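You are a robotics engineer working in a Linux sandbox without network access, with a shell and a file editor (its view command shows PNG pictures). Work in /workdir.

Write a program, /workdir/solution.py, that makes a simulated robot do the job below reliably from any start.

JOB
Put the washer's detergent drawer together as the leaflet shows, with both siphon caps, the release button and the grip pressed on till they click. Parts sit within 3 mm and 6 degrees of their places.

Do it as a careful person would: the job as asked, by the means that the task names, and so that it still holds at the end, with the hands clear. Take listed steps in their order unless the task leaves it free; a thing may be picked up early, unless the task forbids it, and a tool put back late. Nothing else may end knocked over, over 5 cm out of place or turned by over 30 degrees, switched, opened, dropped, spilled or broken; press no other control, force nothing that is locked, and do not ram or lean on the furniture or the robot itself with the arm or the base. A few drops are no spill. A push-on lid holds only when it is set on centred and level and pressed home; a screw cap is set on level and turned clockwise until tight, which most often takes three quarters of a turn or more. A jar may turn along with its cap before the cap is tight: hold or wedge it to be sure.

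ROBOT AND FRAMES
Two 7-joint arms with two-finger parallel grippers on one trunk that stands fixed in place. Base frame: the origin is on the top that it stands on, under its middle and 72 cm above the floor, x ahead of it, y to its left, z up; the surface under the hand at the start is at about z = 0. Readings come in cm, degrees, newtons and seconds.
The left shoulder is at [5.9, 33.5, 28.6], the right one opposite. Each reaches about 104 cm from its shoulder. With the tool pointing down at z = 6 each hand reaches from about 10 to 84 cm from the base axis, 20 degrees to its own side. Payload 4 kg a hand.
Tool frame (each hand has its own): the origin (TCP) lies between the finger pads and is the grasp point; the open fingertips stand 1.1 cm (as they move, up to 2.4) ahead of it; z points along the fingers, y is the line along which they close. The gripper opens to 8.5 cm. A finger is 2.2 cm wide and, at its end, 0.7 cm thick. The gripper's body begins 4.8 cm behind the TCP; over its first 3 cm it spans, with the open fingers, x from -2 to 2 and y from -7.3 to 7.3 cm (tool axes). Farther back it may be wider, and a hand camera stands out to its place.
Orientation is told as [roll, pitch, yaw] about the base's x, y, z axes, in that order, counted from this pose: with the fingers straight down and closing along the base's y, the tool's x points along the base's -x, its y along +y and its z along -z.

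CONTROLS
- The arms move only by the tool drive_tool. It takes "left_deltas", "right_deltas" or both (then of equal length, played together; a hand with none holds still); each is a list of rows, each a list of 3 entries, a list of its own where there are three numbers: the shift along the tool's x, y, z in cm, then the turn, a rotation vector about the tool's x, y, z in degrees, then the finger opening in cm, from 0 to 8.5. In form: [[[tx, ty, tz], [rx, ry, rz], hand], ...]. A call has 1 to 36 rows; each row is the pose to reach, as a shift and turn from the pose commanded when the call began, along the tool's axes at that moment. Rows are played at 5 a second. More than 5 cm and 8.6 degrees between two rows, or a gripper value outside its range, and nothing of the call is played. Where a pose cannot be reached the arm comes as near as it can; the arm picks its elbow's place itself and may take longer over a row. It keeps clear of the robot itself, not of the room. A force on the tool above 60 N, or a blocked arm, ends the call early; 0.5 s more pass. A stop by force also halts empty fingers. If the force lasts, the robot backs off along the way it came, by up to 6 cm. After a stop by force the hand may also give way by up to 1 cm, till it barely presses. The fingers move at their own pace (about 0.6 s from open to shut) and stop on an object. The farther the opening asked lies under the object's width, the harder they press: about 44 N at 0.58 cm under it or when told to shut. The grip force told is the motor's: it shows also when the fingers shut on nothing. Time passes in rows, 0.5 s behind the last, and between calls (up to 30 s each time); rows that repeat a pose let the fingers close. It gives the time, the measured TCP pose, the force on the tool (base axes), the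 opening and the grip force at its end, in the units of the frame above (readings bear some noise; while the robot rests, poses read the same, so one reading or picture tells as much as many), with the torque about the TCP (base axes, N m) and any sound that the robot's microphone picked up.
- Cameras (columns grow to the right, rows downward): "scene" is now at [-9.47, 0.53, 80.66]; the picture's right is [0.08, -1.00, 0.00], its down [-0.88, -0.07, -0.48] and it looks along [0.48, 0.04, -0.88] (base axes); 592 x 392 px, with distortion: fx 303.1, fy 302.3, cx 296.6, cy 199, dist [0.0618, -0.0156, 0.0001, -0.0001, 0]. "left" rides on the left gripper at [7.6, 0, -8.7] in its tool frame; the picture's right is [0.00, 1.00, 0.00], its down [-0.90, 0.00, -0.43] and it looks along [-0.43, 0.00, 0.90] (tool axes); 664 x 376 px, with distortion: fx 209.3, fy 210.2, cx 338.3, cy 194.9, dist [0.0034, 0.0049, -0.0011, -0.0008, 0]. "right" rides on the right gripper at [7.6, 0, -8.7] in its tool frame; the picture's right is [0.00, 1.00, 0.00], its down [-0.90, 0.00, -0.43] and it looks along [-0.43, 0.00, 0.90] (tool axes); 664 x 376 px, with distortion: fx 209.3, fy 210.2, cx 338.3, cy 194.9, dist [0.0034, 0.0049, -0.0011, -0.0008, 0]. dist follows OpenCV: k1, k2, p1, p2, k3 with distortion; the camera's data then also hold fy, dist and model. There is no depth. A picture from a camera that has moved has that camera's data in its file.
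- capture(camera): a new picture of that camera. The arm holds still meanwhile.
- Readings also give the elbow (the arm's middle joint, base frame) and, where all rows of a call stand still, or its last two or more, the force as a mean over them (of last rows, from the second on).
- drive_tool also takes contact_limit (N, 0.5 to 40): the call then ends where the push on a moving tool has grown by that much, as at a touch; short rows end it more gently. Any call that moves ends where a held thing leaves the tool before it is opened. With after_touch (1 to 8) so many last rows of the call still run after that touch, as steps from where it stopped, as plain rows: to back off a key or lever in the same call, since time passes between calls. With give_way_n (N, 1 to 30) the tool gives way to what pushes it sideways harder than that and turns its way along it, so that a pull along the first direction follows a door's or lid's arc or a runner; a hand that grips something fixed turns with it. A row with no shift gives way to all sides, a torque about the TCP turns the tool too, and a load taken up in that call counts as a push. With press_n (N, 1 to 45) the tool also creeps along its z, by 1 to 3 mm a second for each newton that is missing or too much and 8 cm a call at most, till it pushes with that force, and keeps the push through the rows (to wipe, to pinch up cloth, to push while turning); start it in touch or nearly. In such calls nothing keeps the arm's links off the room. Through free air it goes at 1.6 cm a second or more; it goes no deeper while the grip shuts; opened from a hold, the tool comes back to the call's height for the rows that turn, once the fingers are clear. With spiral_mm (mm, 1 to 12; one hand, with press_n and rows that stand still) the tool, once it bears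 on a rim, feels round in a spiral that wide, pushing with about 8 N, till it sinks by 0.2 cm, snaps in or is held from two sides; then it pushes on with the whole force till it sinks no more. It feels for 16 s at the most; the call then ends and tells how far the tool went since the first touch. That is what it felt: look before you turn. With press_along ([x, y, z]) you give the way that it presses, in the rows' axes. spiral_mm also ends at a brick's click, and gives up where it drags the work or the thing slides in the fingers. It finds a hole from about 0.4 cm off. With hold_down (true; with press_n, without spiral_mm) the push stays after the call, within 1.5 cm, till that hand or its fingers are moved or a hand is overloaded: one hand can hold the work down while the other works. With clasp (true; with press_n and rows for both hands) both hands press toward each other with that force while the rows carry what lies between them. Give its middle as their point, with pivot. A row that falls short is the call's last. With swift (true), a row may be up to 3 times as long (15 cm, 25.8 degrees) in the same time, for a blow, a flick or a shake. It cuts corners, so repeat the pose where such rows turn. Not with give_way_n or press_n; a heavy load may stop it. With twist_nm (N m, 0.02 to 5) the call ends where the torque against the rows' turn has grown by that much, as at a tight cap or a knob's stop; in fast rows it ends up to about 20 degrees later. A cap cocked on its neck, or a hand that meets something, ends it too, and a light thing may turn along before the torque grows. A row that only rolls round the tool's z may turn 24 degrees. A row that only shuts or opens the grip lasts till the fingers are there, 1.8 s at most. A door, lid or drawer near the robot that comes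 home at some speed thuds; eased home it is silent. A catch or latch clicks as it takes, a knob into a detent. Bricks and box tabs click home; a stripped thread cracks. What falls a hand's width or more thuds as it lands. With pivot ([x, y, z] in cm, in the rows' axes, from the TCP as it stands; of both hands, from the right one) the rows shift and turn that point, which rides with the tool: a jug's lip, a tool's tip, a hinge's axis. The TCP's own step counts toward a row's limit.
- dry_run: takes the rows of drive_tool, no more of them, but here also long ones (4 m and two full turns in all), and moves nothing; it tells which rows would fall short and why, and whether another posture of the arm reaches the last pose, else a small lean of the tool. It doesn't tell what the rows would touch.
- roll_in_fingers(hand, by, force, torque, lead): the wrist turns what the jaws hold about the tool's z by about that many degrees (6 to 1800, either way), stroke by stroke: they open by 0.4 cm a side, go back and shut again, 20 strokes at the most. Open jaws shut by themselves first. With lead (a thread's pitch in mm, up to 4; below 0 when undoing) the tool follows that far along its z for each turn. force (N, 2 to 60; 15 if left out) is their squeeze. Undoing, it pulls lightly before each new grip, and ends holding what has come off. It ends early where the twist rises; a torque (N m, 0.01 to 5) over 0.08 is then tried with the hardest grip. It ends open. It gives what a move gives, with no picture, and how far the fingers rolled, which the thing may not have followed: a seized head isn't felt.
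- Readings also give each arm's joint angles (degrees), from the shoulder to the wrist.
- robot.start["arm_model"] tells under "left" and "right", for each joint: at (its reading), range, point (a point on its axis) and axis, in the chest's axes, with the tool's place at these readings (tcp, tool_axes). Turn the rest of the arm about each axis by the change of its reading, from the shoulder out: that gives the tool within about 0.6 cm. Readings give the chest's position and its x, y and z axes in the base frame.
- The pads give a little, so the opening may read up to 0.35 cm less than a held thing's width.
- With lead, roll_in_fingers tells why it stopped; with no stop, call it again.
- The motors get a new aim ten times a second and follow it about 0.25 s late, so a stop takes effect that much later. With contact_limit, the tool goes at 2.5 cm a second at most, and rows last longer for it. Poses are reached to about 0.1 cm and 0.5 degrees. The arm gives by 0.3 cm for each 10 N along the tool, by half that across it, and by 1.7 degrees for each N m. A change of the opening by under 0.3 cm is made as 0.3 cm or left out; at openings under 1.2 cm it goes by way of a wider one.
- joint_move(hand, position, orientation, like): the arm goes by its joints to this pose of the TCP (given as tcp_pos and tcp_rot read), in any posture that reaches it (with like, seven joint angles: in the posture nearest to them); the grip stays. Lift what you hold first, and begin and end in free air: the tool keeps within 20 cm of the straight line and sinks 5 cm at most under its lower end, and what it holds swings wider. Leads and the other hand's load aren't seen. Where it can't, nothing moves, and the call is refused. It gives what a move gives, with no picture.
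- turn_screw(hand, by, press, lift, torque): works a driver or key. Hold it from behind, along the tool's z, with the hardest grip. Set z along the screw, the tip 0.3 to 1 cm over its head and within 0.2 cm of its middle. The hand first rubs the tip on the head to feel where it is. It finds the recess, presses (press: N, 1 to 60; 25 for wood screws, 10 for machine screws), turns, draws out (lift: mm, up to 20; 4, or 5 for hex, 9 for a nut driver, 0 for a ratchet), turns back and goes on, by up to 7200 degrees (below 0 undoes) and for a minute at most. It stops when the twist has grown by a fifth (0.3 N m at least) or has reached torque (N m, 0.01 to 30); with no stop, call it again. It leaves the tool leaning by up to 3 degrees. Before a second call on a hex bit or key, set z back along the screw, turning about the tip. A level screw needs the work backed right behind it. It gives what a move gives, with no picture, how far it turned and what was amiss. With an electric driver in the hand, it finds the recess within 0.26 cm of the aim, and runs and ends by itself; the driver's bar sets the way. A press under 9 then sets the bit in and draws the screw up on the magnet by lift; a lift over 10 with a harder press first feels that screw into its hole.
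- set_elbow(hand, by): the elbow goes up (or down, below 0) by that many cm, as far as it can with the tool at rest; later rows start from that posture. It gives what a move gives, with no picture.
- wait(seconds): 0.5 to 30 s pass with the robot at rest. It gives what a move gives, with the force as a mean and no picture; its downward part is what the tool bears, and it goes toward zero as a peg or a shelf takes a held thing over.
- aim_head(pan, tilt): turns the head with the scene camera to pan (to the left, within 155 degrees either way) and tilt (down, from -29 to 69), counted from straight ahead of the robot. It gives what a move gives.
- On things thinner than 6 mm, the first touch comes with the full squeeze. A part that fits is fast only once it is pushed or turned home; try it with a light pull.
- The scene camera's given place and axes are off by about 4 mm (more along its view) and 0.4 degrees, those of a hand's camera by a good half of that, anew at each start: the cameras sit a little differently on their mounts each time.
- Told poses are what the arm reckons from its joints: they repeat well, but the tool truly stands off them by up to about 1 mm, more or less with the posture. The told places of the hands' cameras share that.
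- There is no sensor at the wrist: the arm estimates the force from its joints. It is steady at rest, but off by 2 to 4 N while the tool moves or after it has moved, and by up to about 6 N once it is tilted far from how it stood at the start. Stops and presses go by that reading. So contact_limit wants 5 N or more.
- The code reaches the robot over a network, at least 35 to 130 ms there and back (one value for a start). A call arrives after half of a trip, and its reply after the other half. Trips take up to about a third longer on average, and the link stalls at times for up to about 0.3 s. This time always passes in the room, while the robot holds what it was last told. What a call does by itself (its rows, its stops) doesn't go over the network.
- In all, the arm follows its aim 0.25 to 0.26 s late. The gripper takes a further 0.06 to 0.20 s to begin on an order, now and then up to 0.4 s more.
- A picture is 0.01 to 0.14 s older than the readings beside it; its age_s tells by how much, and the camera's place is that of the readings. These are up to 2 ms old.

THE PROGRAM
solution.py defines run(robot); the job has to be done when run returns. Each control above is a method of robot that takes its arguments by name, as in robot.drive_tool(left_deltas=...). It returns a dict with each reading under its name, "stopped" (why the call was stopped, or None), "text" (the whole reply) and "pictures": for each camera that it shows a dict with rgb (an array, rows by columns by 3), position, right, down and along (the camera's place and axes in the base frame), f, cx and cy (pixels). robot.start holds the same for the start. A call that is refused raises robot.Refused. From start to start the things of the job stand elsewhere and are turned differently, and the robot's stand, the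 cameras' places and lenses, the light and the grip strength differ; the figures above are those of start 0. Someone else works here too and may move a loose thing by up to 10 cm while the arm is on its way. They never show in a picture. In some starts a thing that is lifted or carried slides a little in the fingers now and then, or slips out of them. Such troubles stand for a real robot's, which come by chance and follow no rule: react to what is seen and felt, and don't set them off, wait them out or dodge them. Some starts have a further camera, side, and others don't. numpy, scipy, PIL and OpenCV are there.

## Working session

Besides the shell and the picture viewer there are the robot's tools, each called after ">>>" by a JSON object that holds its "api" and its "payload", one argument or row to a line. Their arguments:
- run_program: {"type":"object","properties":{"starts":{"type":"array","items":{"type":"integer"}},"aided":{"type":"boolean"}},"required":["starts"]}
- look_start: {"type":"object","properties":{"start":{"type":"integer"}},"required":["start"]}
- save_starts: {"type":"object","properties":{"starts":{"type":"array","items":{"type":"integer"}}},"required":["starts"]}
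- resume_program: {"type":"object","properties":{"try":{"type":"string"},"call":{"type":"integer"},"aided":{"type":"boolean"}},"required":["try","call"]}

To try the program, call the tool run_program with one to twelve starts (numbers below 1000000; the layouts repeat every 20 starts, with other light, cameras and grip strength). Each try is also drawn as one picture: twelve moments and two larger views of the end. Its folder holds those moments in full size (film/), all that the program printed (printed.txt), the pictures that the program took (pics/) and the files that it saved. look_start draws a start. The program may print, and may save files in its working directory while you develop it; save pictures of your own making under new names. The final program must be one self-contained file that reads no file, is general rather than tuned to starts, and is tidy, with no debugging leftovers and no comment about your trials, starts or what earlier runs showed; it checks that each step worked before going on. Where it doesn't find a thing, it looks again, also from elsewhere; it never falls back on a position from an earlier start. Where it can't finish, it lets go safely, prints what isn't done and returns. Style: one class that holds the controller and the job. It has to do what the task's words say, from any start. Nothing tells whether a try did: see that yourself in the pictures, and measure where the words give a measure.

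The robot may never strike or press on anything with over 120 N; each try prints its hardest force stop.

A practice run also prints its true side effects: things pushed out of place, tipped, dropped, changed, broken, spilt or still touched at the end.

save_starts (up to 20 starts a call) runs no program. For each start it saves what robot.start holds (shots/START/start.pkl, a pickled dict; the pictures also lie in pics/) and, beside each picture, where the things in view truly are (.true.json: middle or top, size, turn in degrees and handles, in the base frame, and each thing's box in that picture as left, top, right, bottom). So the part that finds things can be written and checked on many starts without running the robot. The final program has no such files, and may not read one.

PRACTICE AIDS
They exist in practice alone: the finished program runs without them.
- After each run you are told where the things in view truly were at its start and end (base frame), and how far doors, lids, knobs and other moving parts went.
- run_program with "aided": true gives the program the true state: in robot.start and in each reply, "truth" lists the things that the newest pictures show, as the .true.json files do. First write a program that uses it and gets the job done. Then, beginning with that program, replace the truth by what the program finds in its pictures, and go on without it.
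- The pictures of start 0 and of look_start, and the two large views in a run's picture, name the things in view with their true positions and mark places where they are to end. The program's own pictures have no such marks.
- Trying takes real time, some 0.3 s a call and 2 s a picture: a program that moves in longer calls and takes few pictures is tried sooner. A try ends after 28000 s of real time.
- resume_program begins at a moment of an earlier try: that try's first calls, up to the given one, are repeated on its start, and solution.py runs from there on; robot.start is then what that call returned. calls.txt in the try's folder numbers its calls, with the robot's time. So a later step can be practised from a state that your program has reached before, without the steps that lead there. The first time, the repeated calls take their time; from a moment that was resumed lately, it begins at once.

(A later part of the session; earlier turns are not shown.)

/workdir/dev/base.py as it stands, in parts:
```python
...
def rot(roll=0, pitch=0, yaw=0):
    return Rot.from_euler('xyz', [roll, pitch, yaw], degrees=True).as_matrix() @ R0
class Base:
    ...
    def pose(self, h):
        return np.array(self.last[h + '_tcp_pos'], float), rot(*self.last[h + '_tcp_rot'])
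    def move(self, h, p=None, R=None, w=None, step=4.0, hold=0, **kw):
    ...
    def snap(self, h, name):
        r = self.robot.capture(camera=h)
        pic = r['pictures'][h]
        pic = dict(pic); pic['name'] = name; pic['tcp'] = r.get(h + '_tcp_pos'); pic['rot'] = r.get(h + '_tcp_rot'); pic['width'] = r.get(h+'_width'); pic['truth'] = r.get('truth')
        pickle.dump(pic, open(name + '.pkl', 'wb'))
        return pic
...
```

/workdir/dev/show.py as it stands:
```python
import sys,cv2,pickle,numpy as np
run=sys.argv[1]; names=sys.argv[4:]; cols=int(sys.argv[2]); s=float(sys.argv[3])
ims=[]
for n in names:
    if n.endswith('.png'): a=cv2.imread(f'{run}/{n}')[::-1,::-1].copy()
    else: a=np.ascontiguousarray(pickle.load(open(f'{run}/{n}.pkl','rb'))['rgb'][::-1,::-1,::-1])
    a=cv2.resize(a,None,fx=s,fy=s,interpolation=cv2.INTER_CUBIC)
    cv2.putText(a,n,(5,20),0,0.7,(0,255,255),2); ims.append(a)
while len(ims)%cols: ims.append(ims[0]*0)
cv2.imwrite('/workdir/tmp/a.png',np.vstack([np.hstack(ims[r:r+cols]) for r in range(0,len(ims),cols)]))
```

View /workdir/tmp/a.png

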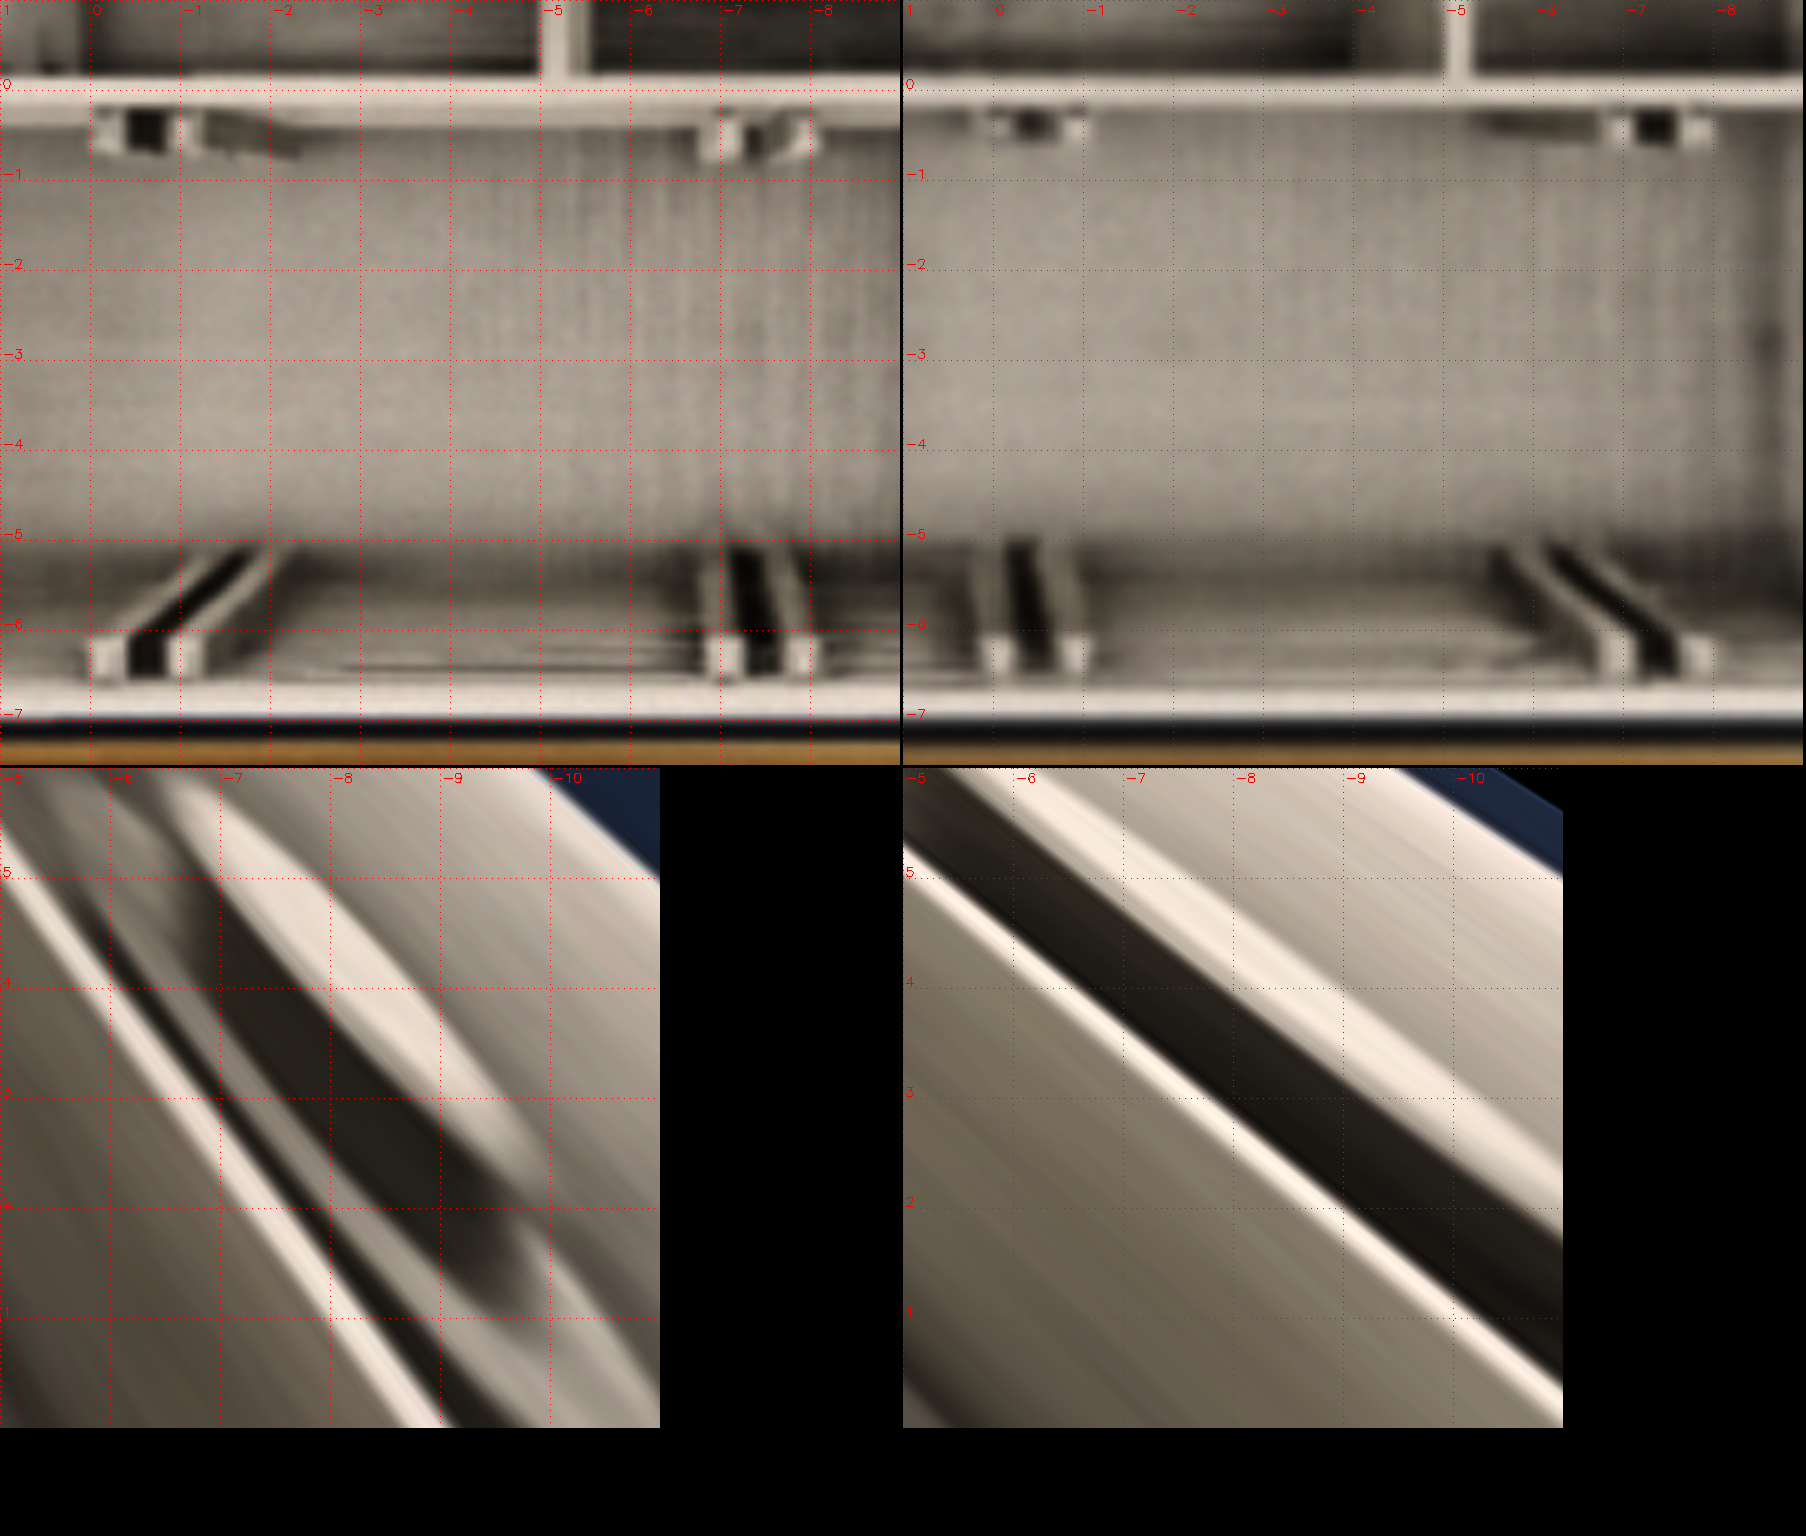

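```bash
cd /workdir; cat >> dev/base.py <<'EOF'
def tip(w): return -3.24 + np.sqrt(5.7 ** 2 - (w / 2 - .55) ** 2)
def brief(b, h, tag):
    r = b.last
    extra = [l for l in r['text'].split('\n') if not l.startswith(('left', 'right', 'time', 'chest', 'head'))]
    print(tag, r['time_s'], r[h + '_tcp_pos'], r[h + '_tcp_rot'], 'F', r[h + '_force'], 'w', r[h + '_width'], r[h + '_grip_force'], 'elb', r[h + '_elbow'][1], 'j7', r[h + '_joint angles'][6], r['stopped'], extra)
def truth(b, name):
    for t in b.last.get('truth', {}).get('things', []) if isinstance(b.last.get('truth'), dict) else b.last.get('truth', []):
        if name in t['name']: return t
EOF
sed -i "s/            print('!!', h.*/            pass/" dev/base.py
cat > dev/e3.py <<'EOF'
def run(robot):
    b = Base(robot)
    b.move('right', [36, -20, 28], rot())
    BX, BY = 27, 13.5
    def job(h, name, src, ztip, w, pre, dst, dz, yaw=0, press=0, clear=12.5, under=False):
        z = ztip + tip(w)
        R = rot(0, 0, yaw)
        p = b.cmd[h][0].copy(); p[2] = max(p[2], 17)
        b.move(h, p)
        b.move(h, [*src, 17], R, w=pre); brief(b, h, name + ' above')
        b.move(h, [*src, z], step=2.5, hold=1); brief(b, h, ' down')
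        b.snap(h, name + '_open')
        b.move(h, w=0, hold=3); brief(b, h, ' shut')
        b.snap(h, name + '_shut')
        b.move(h, [*src, z + 2], step=1)
        b.move(h, [*src, z + 9], step=3); brief(b, h, ' up')
        if under:
            b.move(h, [33, 8, 33])
            b.move('right', [33, -16, 24], rot(), w=8.5)
            b.move('right', [33, -8, 21], rot(0, -105, 90) if False else rot(0, 0, 0))
            b.move('right', [36, -20, 28], rot())
        b.move(h, [*dst, z + 9])
        b.move(h, [*dst, z + clear], step=2, hold=1); brief(b, h, ' over')
        b.snap(h, name + '_over')
        print('   ', truth(b, name))
        b.move(h, [*dst, z + dz - 0.5], step=0.5, contact_limit=7); brief(b, h, ' in (want z %.2f)' % (z + dz))
        if press:
            b.move(h, hold=12, press_n=press); b.cmd[h] = b.pose(h); brief(b, h, ' press')
        b.snap(h, name + '_in')
        b.move(h, w=pre, hold=2); brief(b, h, ' open')
        p = b.cmd[h][0].copy(); p[2] = 17
        b.move(h, p, step=2.5); 
        b.snap(h, name + '_done')
        b.move(h)
        print('   ', truth(b, name))
    job('left', 'softener', (40.7, 30.5), 3.7, 1.1, 2.6, (BX + 3.425, BY + 6.425), .3, clear=5.6)
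    job('left', 'bleach', (40.7, 13), 3.7, 1.1, 2.6, (BX + 3.425, BY - 1.575), .3, clear=5.6)
    b.move('left', [45, 38, 28])
    job('right', 'prewash', (40.7, -16.5), 4.3, .6, 2.2, (BX - 3.425, BY + 8.075), .3, yaw=-90, clear=5.6)
    b.move('right', [33, -15, 22], rot())
    job('left', 'blue siphon', (41, 21.5), 4.2, 2.8, 4.2, (BX + 3.425, BY + 6.425), 1.0, press=30, clear=6.5)
    job('left', 'yellow siphon', (41, 4.8), 4.2, 2.8, 4.2, (BX + 3.425, BY - 1.575), 1.0, press=30, clear=6.5)
    b.move('left', [42, 34, 24])
    job('right', 'gate', (30.5, -14), 5.75, .4, 2.0, (BX - 3.425, BY - .5), .3, clear=5.6)
    job('right', 'grid', (30.5, -20), 5.75, .4, 2.0, (BX - 3.425, BY - 7.5), .3, clear=5.6)
    job('right', 'button', (21.5, -17), 2.85, 2.8, 4.0, (BX + 3.425, BY - 8), 2.5, press=30, clear=5.4)
    b.move('right', [33, -15, 22], rot())
    job('left', 'front', (26.3, 33.45), 6.6 - .9+1, 1.4, 3.0, (BX, BY + 12.255 + .45), 0, clear=5.6)
    job('left', 'grip', (36.5, 40), 1.2, 2.4, 4.0, (BX, BY + 12.255 + .4), 6.6, press=30, clear=8.3)
EOF
cat dev/base.py dev/e3.py > solution.py
```

```text
(no output)
```

>>> {"api": "run_program", "payload": {
  "starts": [7],
  "aided": true
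}}

```text
start 7: the program ran to its end; ended at 226 s after 179 calls; force stops 0; side effects: none; picture: runs/004_start7/film.png
truly, at the start (base frame, cm): softener insert middle [40.7, 30.5, 3.7], turned -90.0 degrees; bleach insert middle [40.7, 13.0, 3.7], turned -90.0 degrees; prewash insert middle [40.7, -16.5, 4.0], turned -90.0 degrees; liquid gate middle [30.5, -14.0, 4.2], turned -90.0 degrees; outlet grid middle [30.5, -20.0, 4.2], turned -90.0 degrees; dispenser front middle [26.3, 33.0, 4.7], turned -90.0 degrees; blue siphon cap middle [41.0, 21.5, 3.3], turned -90.0 degrees; yellow siphon cap middle [41.0, 4.8, 3.3], turned -90.0 degrees; release button middle [21.5, -17.0, 2.5], turned -90.0 degrees; dispenser grip middle [36.5, 40.0, 1.8], turned -90.0 degrees; detergent drawer leaflet middle [58.3, 10.0, 13.3], turned -90.0 degrees; dispenser body middle [27.0, 14.0, 3.4], turned -90.0 degrees; blue work board middle [31.5, 10.0, 1.1], turned -90.0 degrees; blue sun tee middle [52.7, -38.1, 3.5], its own corners (two of the hem, then the upper outer ends) [[43.5, -35.9, 0.5], [61.7, -34.0, 0.6], [57.6, -37.5, 0.5], [48.8, -39.3, 0.5]], the middle of its top edge [59.1, -41.1, 1.5], 19% lying open; laundry tray middle [52.5, -37.0, 2.5], turned -180.0 degrees
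truly, at the end (base frame, cm): softener insert middle [30.5, 19.8, 4.1], turned -90.0 degrees; bleach insert middle [30.5, 11.8, 4.1], turned -90.0 degrees; prewash insert middle [23.5, 21.5, 4.4], turned -90.0 degrees; liquid gate middle [23.6, 12.9, 4.6], turned -90.0 degrees; outlet grid middle [23.7, 5.9, 4.6], turned -90.0 degrees; dispenser front middle [27.0, 25.7, 4.9], turned -90.0 degrees; blue siphon cap middle [30.5, 19.8, 5.7], turned -90.0 degrees; yellow siphon cap middle [30.5, 11.8, 5.7], turned -81.0 degrees; release button middle [30.5, 5.5, 5.5], turned -89.0 degrees; dispenser grip middle [27.0, 26.2, 8.6], turned -90.0 degrees; dispenser body middle [27.0, 13.9, 3.4], turned -90.0 degrees; blue work board middle [31.5, 10.0, 1.1], turned -90.0 degrees; detergent drawer leaflet middle [58.3, 10.0, 13.3], turned -90.0 degrees; blue sun tee middle [52.7, -38.1, 3.5], its own corners (two of the hem, then the upper outer ends) [[43.5, -35.9, 0.5], [61.7, -34.0, 0.6], [57.6, -37.5, 0.5], [48.8, -39.3, 0.5]], the middle of its top edge [59.1, -41.1, 1.5], 19% lying open; laundry tray middle [52.5, -37.0, 2.5], turned -180.0 degrees; folded orange tee middle [53.5, 56.6, 4.0], turned -89.0 degrees
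 far: 1']
    {'name': 'dispenser front', 'centre': [26.9, 25.7, 10.2], 'size': [2.4, 16.4, 7.6], 'yaw': -90.0, 'tilt': 0, 'foot_top_z': [6.4, 14.0]}
 in (want z 9.16) 200.9 [27.09, 26.19, 9.4] [0.0, 0.0, 0.2] F [1.2, 1.3, 2.7] w 1.41 41.4 elb 44.49 j7 105.0 stopped in row 13 (left hand): the force on the tool changed by as much as was asked; the commanded pose now lies on the row's line, as far along as the tool got ['stops so far: 1', "stopped in row 13 (left hand): the force on the tool changed by as much as was asked; the commanded pose now lies on the row's line, as far along as the tool got"]
 open 202.5 [27.09, 26.19, 9.39] [-0.1, 0.0, 0.2] F [1.2, 0.6, 1.9] w 3.0 0.0 elb 44.49 j7 105.0 None ['stops so far: 1']
    {'name': 'dispenser front', 'centre': [26.9, 25.7, 4.9], 'size': [2.4, 16.4, 7.6], 'yaw': -90.0, 'tilt': 0, 'foot_top_z': [1.1, 8.7]}
grip above 207.5 [36.53, 39.99, 16.96] [-0.2, 0.1, -0.3] F [-0.3, 0.9, 0.5] w 3.99 0.2 elb 57.81 j7 142.7 None ['stops so far: 1']
 down 209.5 [36.49, 39.97, 3.63] [-0.1, 0.1, -0.3] F [-0.1, 1.2, 1.1] w 3.99 0.1 elb 59.4 j7 123.9 None ['stops so far: 1']
 shut 211.5 [36.49, 39.98, 3.66] [-0.1, 0.0, -0.3] F [-0.4, 1.0, 1.6] w 2.39 41.6 elb 59.4 j7 123.9 None ['stops so far: 1']
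 up 213.9 [36.51, 39.92, 12.59] [-0.1, 0.0, -0.3] F [-0.2, 0.2, 0.3] w 2.39 41.7 elb 57.99 j7 138.3 None ['stops so far: 1']
 over 216.5 [26.96, 26.2, 11.93] [-0.1, 0.0, -0.3] F [2.8, -0.1, 0.8] w 2.39 41.7 elb 46.82 j7 109.8 None ['stops so far: 1']
    {'name': 'dispenser grip', 'centre': [26.9, 26.2, 10.0], 'size': [2.4, 11.0, 1.7], 'yaw': -90.0, 'tilt': 0, 'foot_top_z': [9.2, 10.9]}
 in (want z 10.22) 218.2 [27.01, 26.2, 10.51] [-0.1, 0.0, -0.3] F [0.7, -0.7, -0.2] w 2.39 41.3 elb 46.01 j7 106.3 stopped in row 5 (left hand): the force on the tool changed by as much as was asked; the commanded pose now lies on the row's line, as far along as the tool got ['heard: snap', 'stops so far: 1', "stopped in row 5 (left hand): the force on the tool changed by as much as was asked; the commanded pose now lies on the row's line, as far along as the tool got"]
 press 221.6 [27.03, 26.16, 10.46] [0.0, -0.1, -0.3] F [-0.4, 4.6, 27.1] w 2.39 42.0 elb 45.9 j7 106.0 None ['stops so far: 1']
 open 223.6 [27.04, 26.17, 10.46] [0.0, 0.0, -0.3] F [0.8, 0.0, 1.7] w 3.99 0.0 elb 45.99 j7 106.2 None ['stops so far: 1']
    {'name': 'dispenser grip', 'centre': [27.0, 26.2, 8.6], 'size': [2.4, 11.0, 1.7], 'yaw': -90.0, 'tilt': 0, 'foot_top_z': [7.7, 9.4]}
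```

```bash
cd /workdir; sed -e 's/the force on the tool changed by as much as was asked; the commanded pose now lies on the row.s line, as far along as the tool got/TOUCH/g' -e "s/'size'.*'yaw'/yaw/" -e "s/, \"stopped in row.*//" runs/004_start7/printed.txt | cut -c1-210;  python3 dev/show.py runs/004_start7 3 1 softener_shut softener_over softener_done prewash_shut prewash_over prewash_done "blue siphon_shut" "blue siphon_over" "yellow siphon_done" gate_shut grid_over button_over front_shut front_over front_done grip_shut grip_over grip_done
```

```text
softener above 3.8 [40.65, 30.52, 17.02] [-0.1, 0.0, 0.0] F [1.9, 0.8, 0.3] w 2.65 0.0 elb 36.51 j7 167.2 None []
 down 5.6 [40.62, 30.48, 6.17] [0.1, 0.0, 0.0] F [1.9, 1.5, 0.9] w 2.65 0.1 elb 37.12 j7 156.2 None []
 shut 7.5 [40.63, 30.48, 6.19] [0.0, 0.0, 0.0] F [2.0, 1.7, 1.5] w 1.2 42.2 elb 37.09 j7 156.3 None []
 up 9.9 [40.67, 30.45, 15.2] [0.0, 0.0, 0.0] F [0.8, -0.1, -1.2] w 1.2 42.4 elb 37.6 j7 163.1 None []
 over 12.5 [30.36, 19.94, 11.78] [0.1, -0.1, 0.0] F [0.3, 0.5, 0.7] w 1.2 42.2 elb 32.79 j7 134.8 None []
    {'name': 'softener insert', 'centre': [30.4, 19.9, 9.3], yaw: -90.0, 'tilt': 0, 'foot_top_z': [6.5, 12.1]}
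 in (want z 6.46) 15.8 [30.41, 19.92, 6.61] [0.1, 0.0, 0.0] F [1.2, -0.6, 2.1] w 1.2 41.8 elb 29.7 j7 127.4 stopped in row 12 (left hand): TOUCH ["stopped in row 12 (left hand): TOUCH"]
 open 17.5 [30.41, 19.93, 6.6] [0.1, 0.0, 0.0] F [1.3, -0.4, 1.7] w 2.65 0.0 elb 29.7 j7 127.4 None []
    {'name': 'softener insert', 'centre': [30.5, 19.9, 4.1], yaw: -90.0, 'tilt': 0, 'foot_top_z': [1.3, 6.9]}
bleach above 22.4 [40.69, 12.99, 16.94] [0.2, 0.2, 0.0] F [1.3, 0.9, 1.1] w 2.65 0.1 elb 31.31 j7 134.6 None []
 down 24.2 [40.59, 12.98, 6.12] [0.1, 0.0, 0.0] F [1.5, 1.6, 0.7] w 2.65 0.1 elb 28.0 j7 126.4 None []
 shut 25.9 [40.6, 12.99, 6.14] [0.0, 0.0, 0.0] F [1.3, 1.4, 1.1] w 1.2 41.6 elb 28.11 j7 126.5 None []
 up 28.2 [40.6, 13.0, 15.21] [0.0, 0.0, 0.0] F [2.0, 2.0, -0.9] w 1.2 42.1 elb 31.29 j7 132.5 None []
 over 30.7 [30.32, 11.94, 11.79] [0.1, 0.0, 0.0] F [1.2, 1.3, 0.4] w 1.2 42.0 elb 29.31 j7 118.4 None []
    {'name': 'bleach insert', 'centre': [30.4, 11.9, 9.4], yaw: -90.0, 'tilt': 0, 'foot_top_z': [6.6, 12.2]}
 in (want z 6.46) 34.0 [30.36, 11.95, 6.54] [0.1, 0.0, -0.1] F [0.2, 0.9, 0.8] w 1.2 41.5 elb 25.71 j7 112.4 stopped in row 12 (left hand): TOUCH ["stopped in row 12 (left hand): TOUCH"]
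 open 35.6 [30.37, 11.95, 6.54] [0.1, 0.0, -0.1] F [0.2, 1.1, 0.0] w 2.65 0.0 elb 25.71 j7 112.4 None []
    {'name': 'bleach insert', 'centre': [30.5, 11.9, 4.1], yaw: -90.0, 'tilt': 0, 'foot_top_z': [1.3, 6.9]}
prewash above 45.0 [40.71, -16.42, 16.96] [-0.2, -0.3, -90.0] F [-1.0, -1.3, 1.4] w 2.21 0.1 elb -30.79 j7 54.7 None []
 down 46.8 [40.72, -16.52, 6.74] [-0.1, -0.3, -89.8] F [-0.1, 0.1, -0.4] w 2.21 0.0 elb -28.01 j7 49.3 None []
 shut 48.7 [40.69, -16.53, 6.71] [-0.1, -0.3, -89.8] F [-0.3, 0.1, -0.1] w 0.61 40.5 elb -28.01 j7 49.2 None []
 up 51.1 [40.66, -16.5, 15.79] [-0.1, -0.3, -89.8] F [-0.1, 0.6, -0.5] w 0.61 40.4 elb -30.81 j7 54.0 None []
 over 55.2 [23.52, 21.55, 12.2] [0.0, 0.0, -89.9] F [-0.2, -0.1, -0.4] w 0.61 40.6 elb -6.27 j7 6.9 None []
    {'name': 'prewash insert', 'centre': [23.5, 21.6, 9.5], yaw: -90.0, 'tilt': 0, 'foot_top_z': [6.4, 12.6]}
 in (want z 7.05) 58.6 [23.56, 21.59, 7.11] [0.1, 0.0, -89.9] F [-0.8, -0.6, 1.5] w 0.61 40.7 elb -4.49 j7 5.9 stopped in row 12 (right hand): TOUCH ["stopped in row 12 (right hand): TOUCH"]
 open 60.3 [23.56, 21.59, 7.1] [0.0, 0.0, -89.9] F [-0.9, -0.1, 0.8] w 2.21 0.0 elb -4.49 j7 5.9 None []
    {'name': 'prewash insert', 'centre': [23.5, 21.6, 4.4], yaw: -90.0, 'tilt': 0, 'foot_top_z': [1.3, 7.5]}
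blue siphon above 69.8 [41.05, 21.63, 17.03] [0.0, 0.0, -0.1] F [0.4, 0.0, 0.3] w 4.24 0.0 elb 37.31 j7 142.3 None []
 down 71.7 [41.01, 21.59, 6.57] [0.0, 0.0, -0.1] F [1.0, 1.9, 2.6] w 4.24 0.0 elb 35.5 j7 131.3 None []
 shut 73.8 [41.01, 21.6, 6.6] [0.1, 0.0, -0.1] F [0.9, 2.2, 2.9] w 2.79 42.1 elb 35.5 j7 131.2 None []
 up 77.1 [41.03, 21.56, 15.47] [0.0, 0.0, -0.1] F [0.8, 0.3, 0.4] w 2.79 42.0 elb 37.4 j7 140.0 None []
 over 79.5 [30.46, 19.97, 12.97] [0.0, 0.0, -0.1] F [0.2, 0.4, 1.8] w 2.79 41.9 elb 35.41 j7 129.2 None []
    {'name': 'blue siphon cap', 'centre': [30.4, 19.9, 9.6], yaw: -90.0, 'tilt': 1, 'foot_top_z': [7.3, 12.0]}
 in (want z 7.60) 82.4 [30.44, 19.96, 9.12] [0.1, 0.0, -0.1] F [1.4, 0.6, 3.5] w 2.79 42.0 elb 33.52 j7 122.2 stopped in row 10 (left hand): TOUCH ["stopped in row 10 (left hand): TOUCH"]
 press 85.6 [30.52, 19.89, 8.95] [0.3, -0.3, -0.1] F [-0.2, 3.8, 31.0] w 2.79 42.0 elb 33.31 j7 121.1 None ['heard: snap']
 open 88.2 [30.52, 19.91, 8.97] [0.3, -0.3, -0.1] F [1.8, 0.2, -0.3] w 4.24 0.0 elb 33.3 j7 121.1 None []
    {'name': 'blue siphon cap', 'centre': [30.5, 19.9, 5.7], yaw: -90.0, 'tilt': 0, 'foot_top_z': [3.3, 8.0]}
yellow siphon above 93.7 [41.02, 4.83, 17.01] [-0.2, -0.1, 0.0] F [0.0, 0.0, -1.1] w 4.24 0.0 elb 28.9 j7 119.0 None []
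 down 95.6 [41.02, 4.85, 6.66] [-0.1, -0.1, 0.0] F [1.9, 3.0, 2.1] w 4.24 0.1 elb 25.61 j7 112.2 None []
 shut 97.5 [41.03, 4.86, 6.66] [0.2, -0.2, 0.0] F [0.2, 1.2, 1.4] w 2.79 41.7 elb 25.5 j7 112.0 None []
 up 101.0 [40.99, 4.76, 15.6] [0.2, -0.2, 0.0] F [0.8, 1.6, 1.2] w 2.75 42.6 elb 28.38 j7 117.5 None []
 over 103.8 [30.48, 11.95, 13.07] [0.2, -0.2, 0.0] F [1.4, 1.0, 1.2] w 2.75 41.3 elb 31.28 j7 114.0 None []
    {'name': 'yellow siphon cap', 'centre': [30.4, 11.9, 9.6], yaw: -81.0, 'tilt': 0, 'foot_top_z': [7.3, 12.0]}
 in (want z 7.60) 106.6 [30.47, 11.96, 9.22] [0.2, -0.1, 0.0] F [-1.5, 0.2, 2.1] w 2.75 41.8 elb 29.22 j7 108.3 stopped in row 10 (left hand): TOUCH ["stopped in row 10 (left hand): TOUCH"]
 press 109.8 [30.57, 11.88, 9.08] [0.1, -0.4, 0.1] F [-2.4, 2.3, 28.3] w 2.75 41.4 elb 29.09 j7 107.6 None ['heard: snap']
 open 112.4 [30.58, 11.89, 9.1] [0.1, -0.5, 0.1] F [-1.2, 0.2, 0.5] w 4.2 0.0 elb 29.09 j7 107.6 None []
    {'name': 'yellow siphon cap', 'centre': [30.5, 11.9, 5.7], yaw: -81.0, 'tilt': 0, 'foot_top_z': [3.3, 8.0]}
gate above 119.4 [30.44, -13.99, 17.09] [-0.5, -0.1, 0.0] F [-1.1, -0.7, 0.4] w 1.89 0.0 elb -37.7 j7 108.8 None []
 down 121.0 [30.43, -14.08, 8.26] [-0.3, -0.1, 0.0] F [-0.5, -0.3, 0.5] w 1.89 0.0 elb -33.6 j7 94.8 None []
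 shut 122.8 [30.43, -14.07, 8.29] [-0.2, -0.1, 0.1] F [-0.2, 1.0, 0.2] w 0.4 38.0 elb -33.6 j7 94.9 None []
 up 125.1 [30.4, -13.99, 17.34] [-0.3, -0.1, 0.0] F [-0.1, 0.2, 1.4] w 0.4 38.1 elb -37.81 j7 109.2 None []
 over 128.5 [23.52, 12.92, 13.65] [-0.3, -0.1, 0.0] F [-0.6, -0.5, 1.4] w 0.4 38.0 elb -14.51 j7 79.9 None []
    {'name': 'liquid gate', 'centre': [23.6, 12.9, 9.6], yaw: -90.0, 'tilt': 0, 'foot_top_z': [6.3, 12.9]}
 in (want z 8.50) 131.8 [23.53, 12.96, 8.68] [-0.1, -0.2, 0.1] F [0.3, 1.6, 0.1] w 0.4 37.8 elb -12.6 j7 77.2 stopped in row 12 (right hand): TOUCH ["stopped in row 12 (right hand): TOUCH"]
 open 133.4 [23.55, 12.91, 8.65] [-0.1, -0.1, 0.1] F [0.3, 0.7, 0.0] w 1.99 0.1 elb -12.71 j7 77.2 None []
    {'name': 'liquid gate', 'centre': [23.6, 12.9, 4.6], yaw: -90.0, 'tilt': 0, 'foot_top_z': [1.3, 7.9]}
grid above 139.2 [30.44, -20.03, 17.15] [-0.1, -0.1, 0.1] F [0.2, 0.0, 1.2] w 1.99 0.0 elb -40.89 j7 121.8 None []
 down 140.8 [30.38, -20.06, 8.33] [-0.2, 0.0, 0.1] F [0.6, 0.8, 1.4] w 1.99 0.0 elb -37.6 j7 103.9 None []
 shut 142.7 [30.39, -20.06, 8.35] [-0.2, -0.1, 0.1] F [0.7, 0.7, 1.5] w 0.4 37.1 elb -37.6 j7 104.0 None []
 up 145.1 [30.46, -19.99, 17.4] [-0.2, -0.1, 0.1] F [0.0, 0.6, 0.3] w 0.4 37.6 elb -40.89 j7 122.0 None []
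 over 149.8 [23.64, 5.95, 13.88] [-0.1, -0.1, 0.1] F [-0.6, 0.8, 0.8] w 0.4 37.4 elb -20.0 j7 81.3 None []
    {'name': 'outlet grid', 'centre': [23.7, 5.9, 9.7], yaw: -90.0, 'tilt': 0, 'foot_top_z': [6.4, 13.0]}
 in (want z 8.50) 153.1 [23.66, 6.02, 8.75] [-0.2, -0.1, 0.1] F [-0.9, -0.3, 1.8] w 0.4 38.3 elb -17.3 j7 77.2 stopped in row 12 (right hand): TOUCH ["stopped in row 12 (right hand): TOUCH"]
 open 154.8 [23.66, 6.02, 8.74] [-0.2, -0.1, 0.1] F [-0.9, 0.1, 0.6] w 1.99 0.0 elb -17.3 j7 77.2 None []
    {'name': 'outlet grid', 'centre': [23.7, 6.0, 4.6], yaw: -90.0, 'tilt': 0, 'foot_top_z': [1.3, 7.9]}
button above 160.0 [21.33, -17.03, 16.96] [0.2, 0.1, -0.3] F [-0.8, -0.1, 1.1] w 3.99 0.0 elb -37.61 j7 115.9 None []
 down 162.5 [21.31, -16.99, 5.28] [-0.1, 0.3, -0.2] F [-0.7, 0.1, 0.1] w 3.99 0.1 elb -33.11 j7 53.5 None []
 shut 164.4 [21.34, -16.97, 5.29] [-0.1, 0.2, -0.2] F [-0.4, -0.1, 0.4] w 2.75 41.8 elb -33.1 j7 53.6 None []
 up 166.8 [21.34, -17.09, 14.27] [-0.2, 0.3, -0.3] F [0.0, 0.1, 0.9] w 2.75 41.8 elb -41.58 j7 77.9 None []
 over 171.0 [30.26, 5.36, 10.62] [-0.2, 0.2, -0.2] F [-0.2, -0.2, 0.0] w 2.75 41.4 elb -22.19 j7 77.3 None []
    {'name': 'release button', 'centre': [30.5, 5.3, 7.8], yaw: -89.0, 'tilt': 0, 'foot_top_z': [6.2, 9.4]}
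 in (want z 7.75) 173.2 [30.31, 5.43, 8.42] [-0.2, 0.2, -0.2] F [1.0, 0.1, 1.6] w 2.75 41.5 elb -21.41 j7 75.9 stopped in row 7 (right hand): TOUCH ["stopped in row 7 (right hand): TOUCH"]
 press 176.5 [30.33, 5.5, 8.27] [-0.1, -0.2, -0.2] F [-1.7, -5.9, 28.3] w 2.75 41.7 elb -21.21 j7 75.6 None ['heard: snap']
 open 178.4 [30.31, 5.47, 8.27] [-0.1, -0.2, -0.3] F [1.2, -0.3, 0.1] w 3.99 0.0 elb -21.19 j7 75.6 None []
    {'name': 'release button', 'centre': [30.5, 5.5, 5.5], yaw: -89.0, 'tilt': 0, 'foot_top_z': [3.9, 7.1]}
front above 187.3 [26.35, 33.49, 17.04] [0.1, -0.1, 0.1] F [2.4, -0.7, 0.9] w 3.0 0.0 elb 36.31 j7 174.1 None ['stops so far: 1']
 down 190.2 [26.49, 33.48, 9.21] [-0.1, 0.1, -0.3] F [-0.7, 1.8, 0.9] w 3.0 0.0 elb 53.4 j7 113.2 None ['stops so far: 1']
 shut 192.3 [26.48, 33.48, 9.21] [-0.1, 0.1, 0.2] F [-0.6, 0.9, 2.2] w 1.41 41.9 elb 53.29 j7 112.9 None ['stops so far: 1']
 up 195.4 [26.4, 33.44, 18.18] [-0.1, 0.1, 0.2] F [0.8, 2.3, -0.7] w 1.41 41.7 elb 55.31 j7 128.9 None ['stops so far: 1']
 over 197.6 [27.07, 26.24, 14.65] [-0.1, 0.1, 0.2] F [0.2, 1.5, 0.9] w 1.41 41.8 elb 47.02 j7 117.9 None ['stops so far: 1']
    {'name': 'dispenser front', 'centre': [26.9, 25.7, 10.2], yaw: -90.0, 'tilt': 0, 'foot_top_z': [6.4, 14.0]}
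 in (want z 9.16) 200.9 [27.09, 26.19, 9.4] [0.0, 0.0, 0.2] F [1.2, 1.3, 2.7] w 1.41 41.4 elb 44.49 j7 105.0 stopped in row 13 (left hand): TOUCH ['stops so far: 1'
 open 202.5 [27.09, 26.19, 9.39] [-0.1, 0.0, 0.2] F [1.2, 0.6, 1.9] w 3.0 0.0 elb 44.49 j7 105.0 None ['stops so far: 1']
    {'name': 'dispenser front', 'centre': [26.9, 25.7, 4.9], yaw: -90.0, 'tilt': 0, 'foot_top_z': [1.1, 8.7]}
grip above 207.5 [36.53, 39.99, 16.96] [-0.2, 0.1, -0.3] F [-0.3, 0.9, 0.5] w 3.99 0.2 elb 57.81 j7 142.7 None ['stops so far: 1']
 down 209.5 [36.49, 39.97, 3.63] [-0.1, 0.1, -0.3] F [-0.1, 1.2, 1.1] w 3.99 0.1 elb 59.4 j7 123.9 None ['stops so far: 1']
 shut 211.5 [36.49, 39.98, 3.66] [-0.1, 0.0, -0.3] F [-0.4, 1.0, 1.6] w 2.39 41.6 elb 59.4 j7 123.9 None ['stops so far: 1']
 up 213.9 [36.51, 39.92, 12.59] [-0.1, 0.0, -0.3] F [-0.2, 0.2, 0.3] w 2.39 41.7 elb 57.99 j7 138.3 None ['stops so far: 1']
 over 216.5 [26.96, 26.2, 11.93] [-0.1, 0.0, -0.3] F [2.8, -0.1, 0.8] w 2.39 41.7 elb 46.82 j7 109.8 None ['stops so far: 1']
    {'name': 'dispenser grip', 'centre': [26.9, 26.2, 10.0], yaw: -90.0, 'tilt': 0, 'foot_top_z': [9.2, 10.9]}
 in (want z 10.22) 218.2 [27.01, 26.2, 10.51] [-0.1, 0.0, -0.3] F [0.7, -0.7, -0.2] w 2.39 41.3 elb 46.01 j7 106.3 stopped in row 5 (left hand): TOUCH ['heard: snap', 'stops so far: 1'
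 press 221.6 [27.03, 26.16, 10.46] [0.0, -0.1, -0.3] F [-0.4, 4.6, 27.1] w 2.39 42.0 elb 45.9 j7 106.0 None ['stops so far: 1']
 open 223.6 [27.04, 26.17, 10.46] [0.0, 0.0, -0.3] F [0.8, 0.0, 1.7] w 3.99 0.0 elb 45.99 j7 106.2 None ['stops so far: 1']
    {'name': 'dispenser grip', 'centre': [27.0, 26.2, 8.6], yaw: -90.0, 'tilt': 0, 'foot_top_z': [7.7, 9.4]}
```

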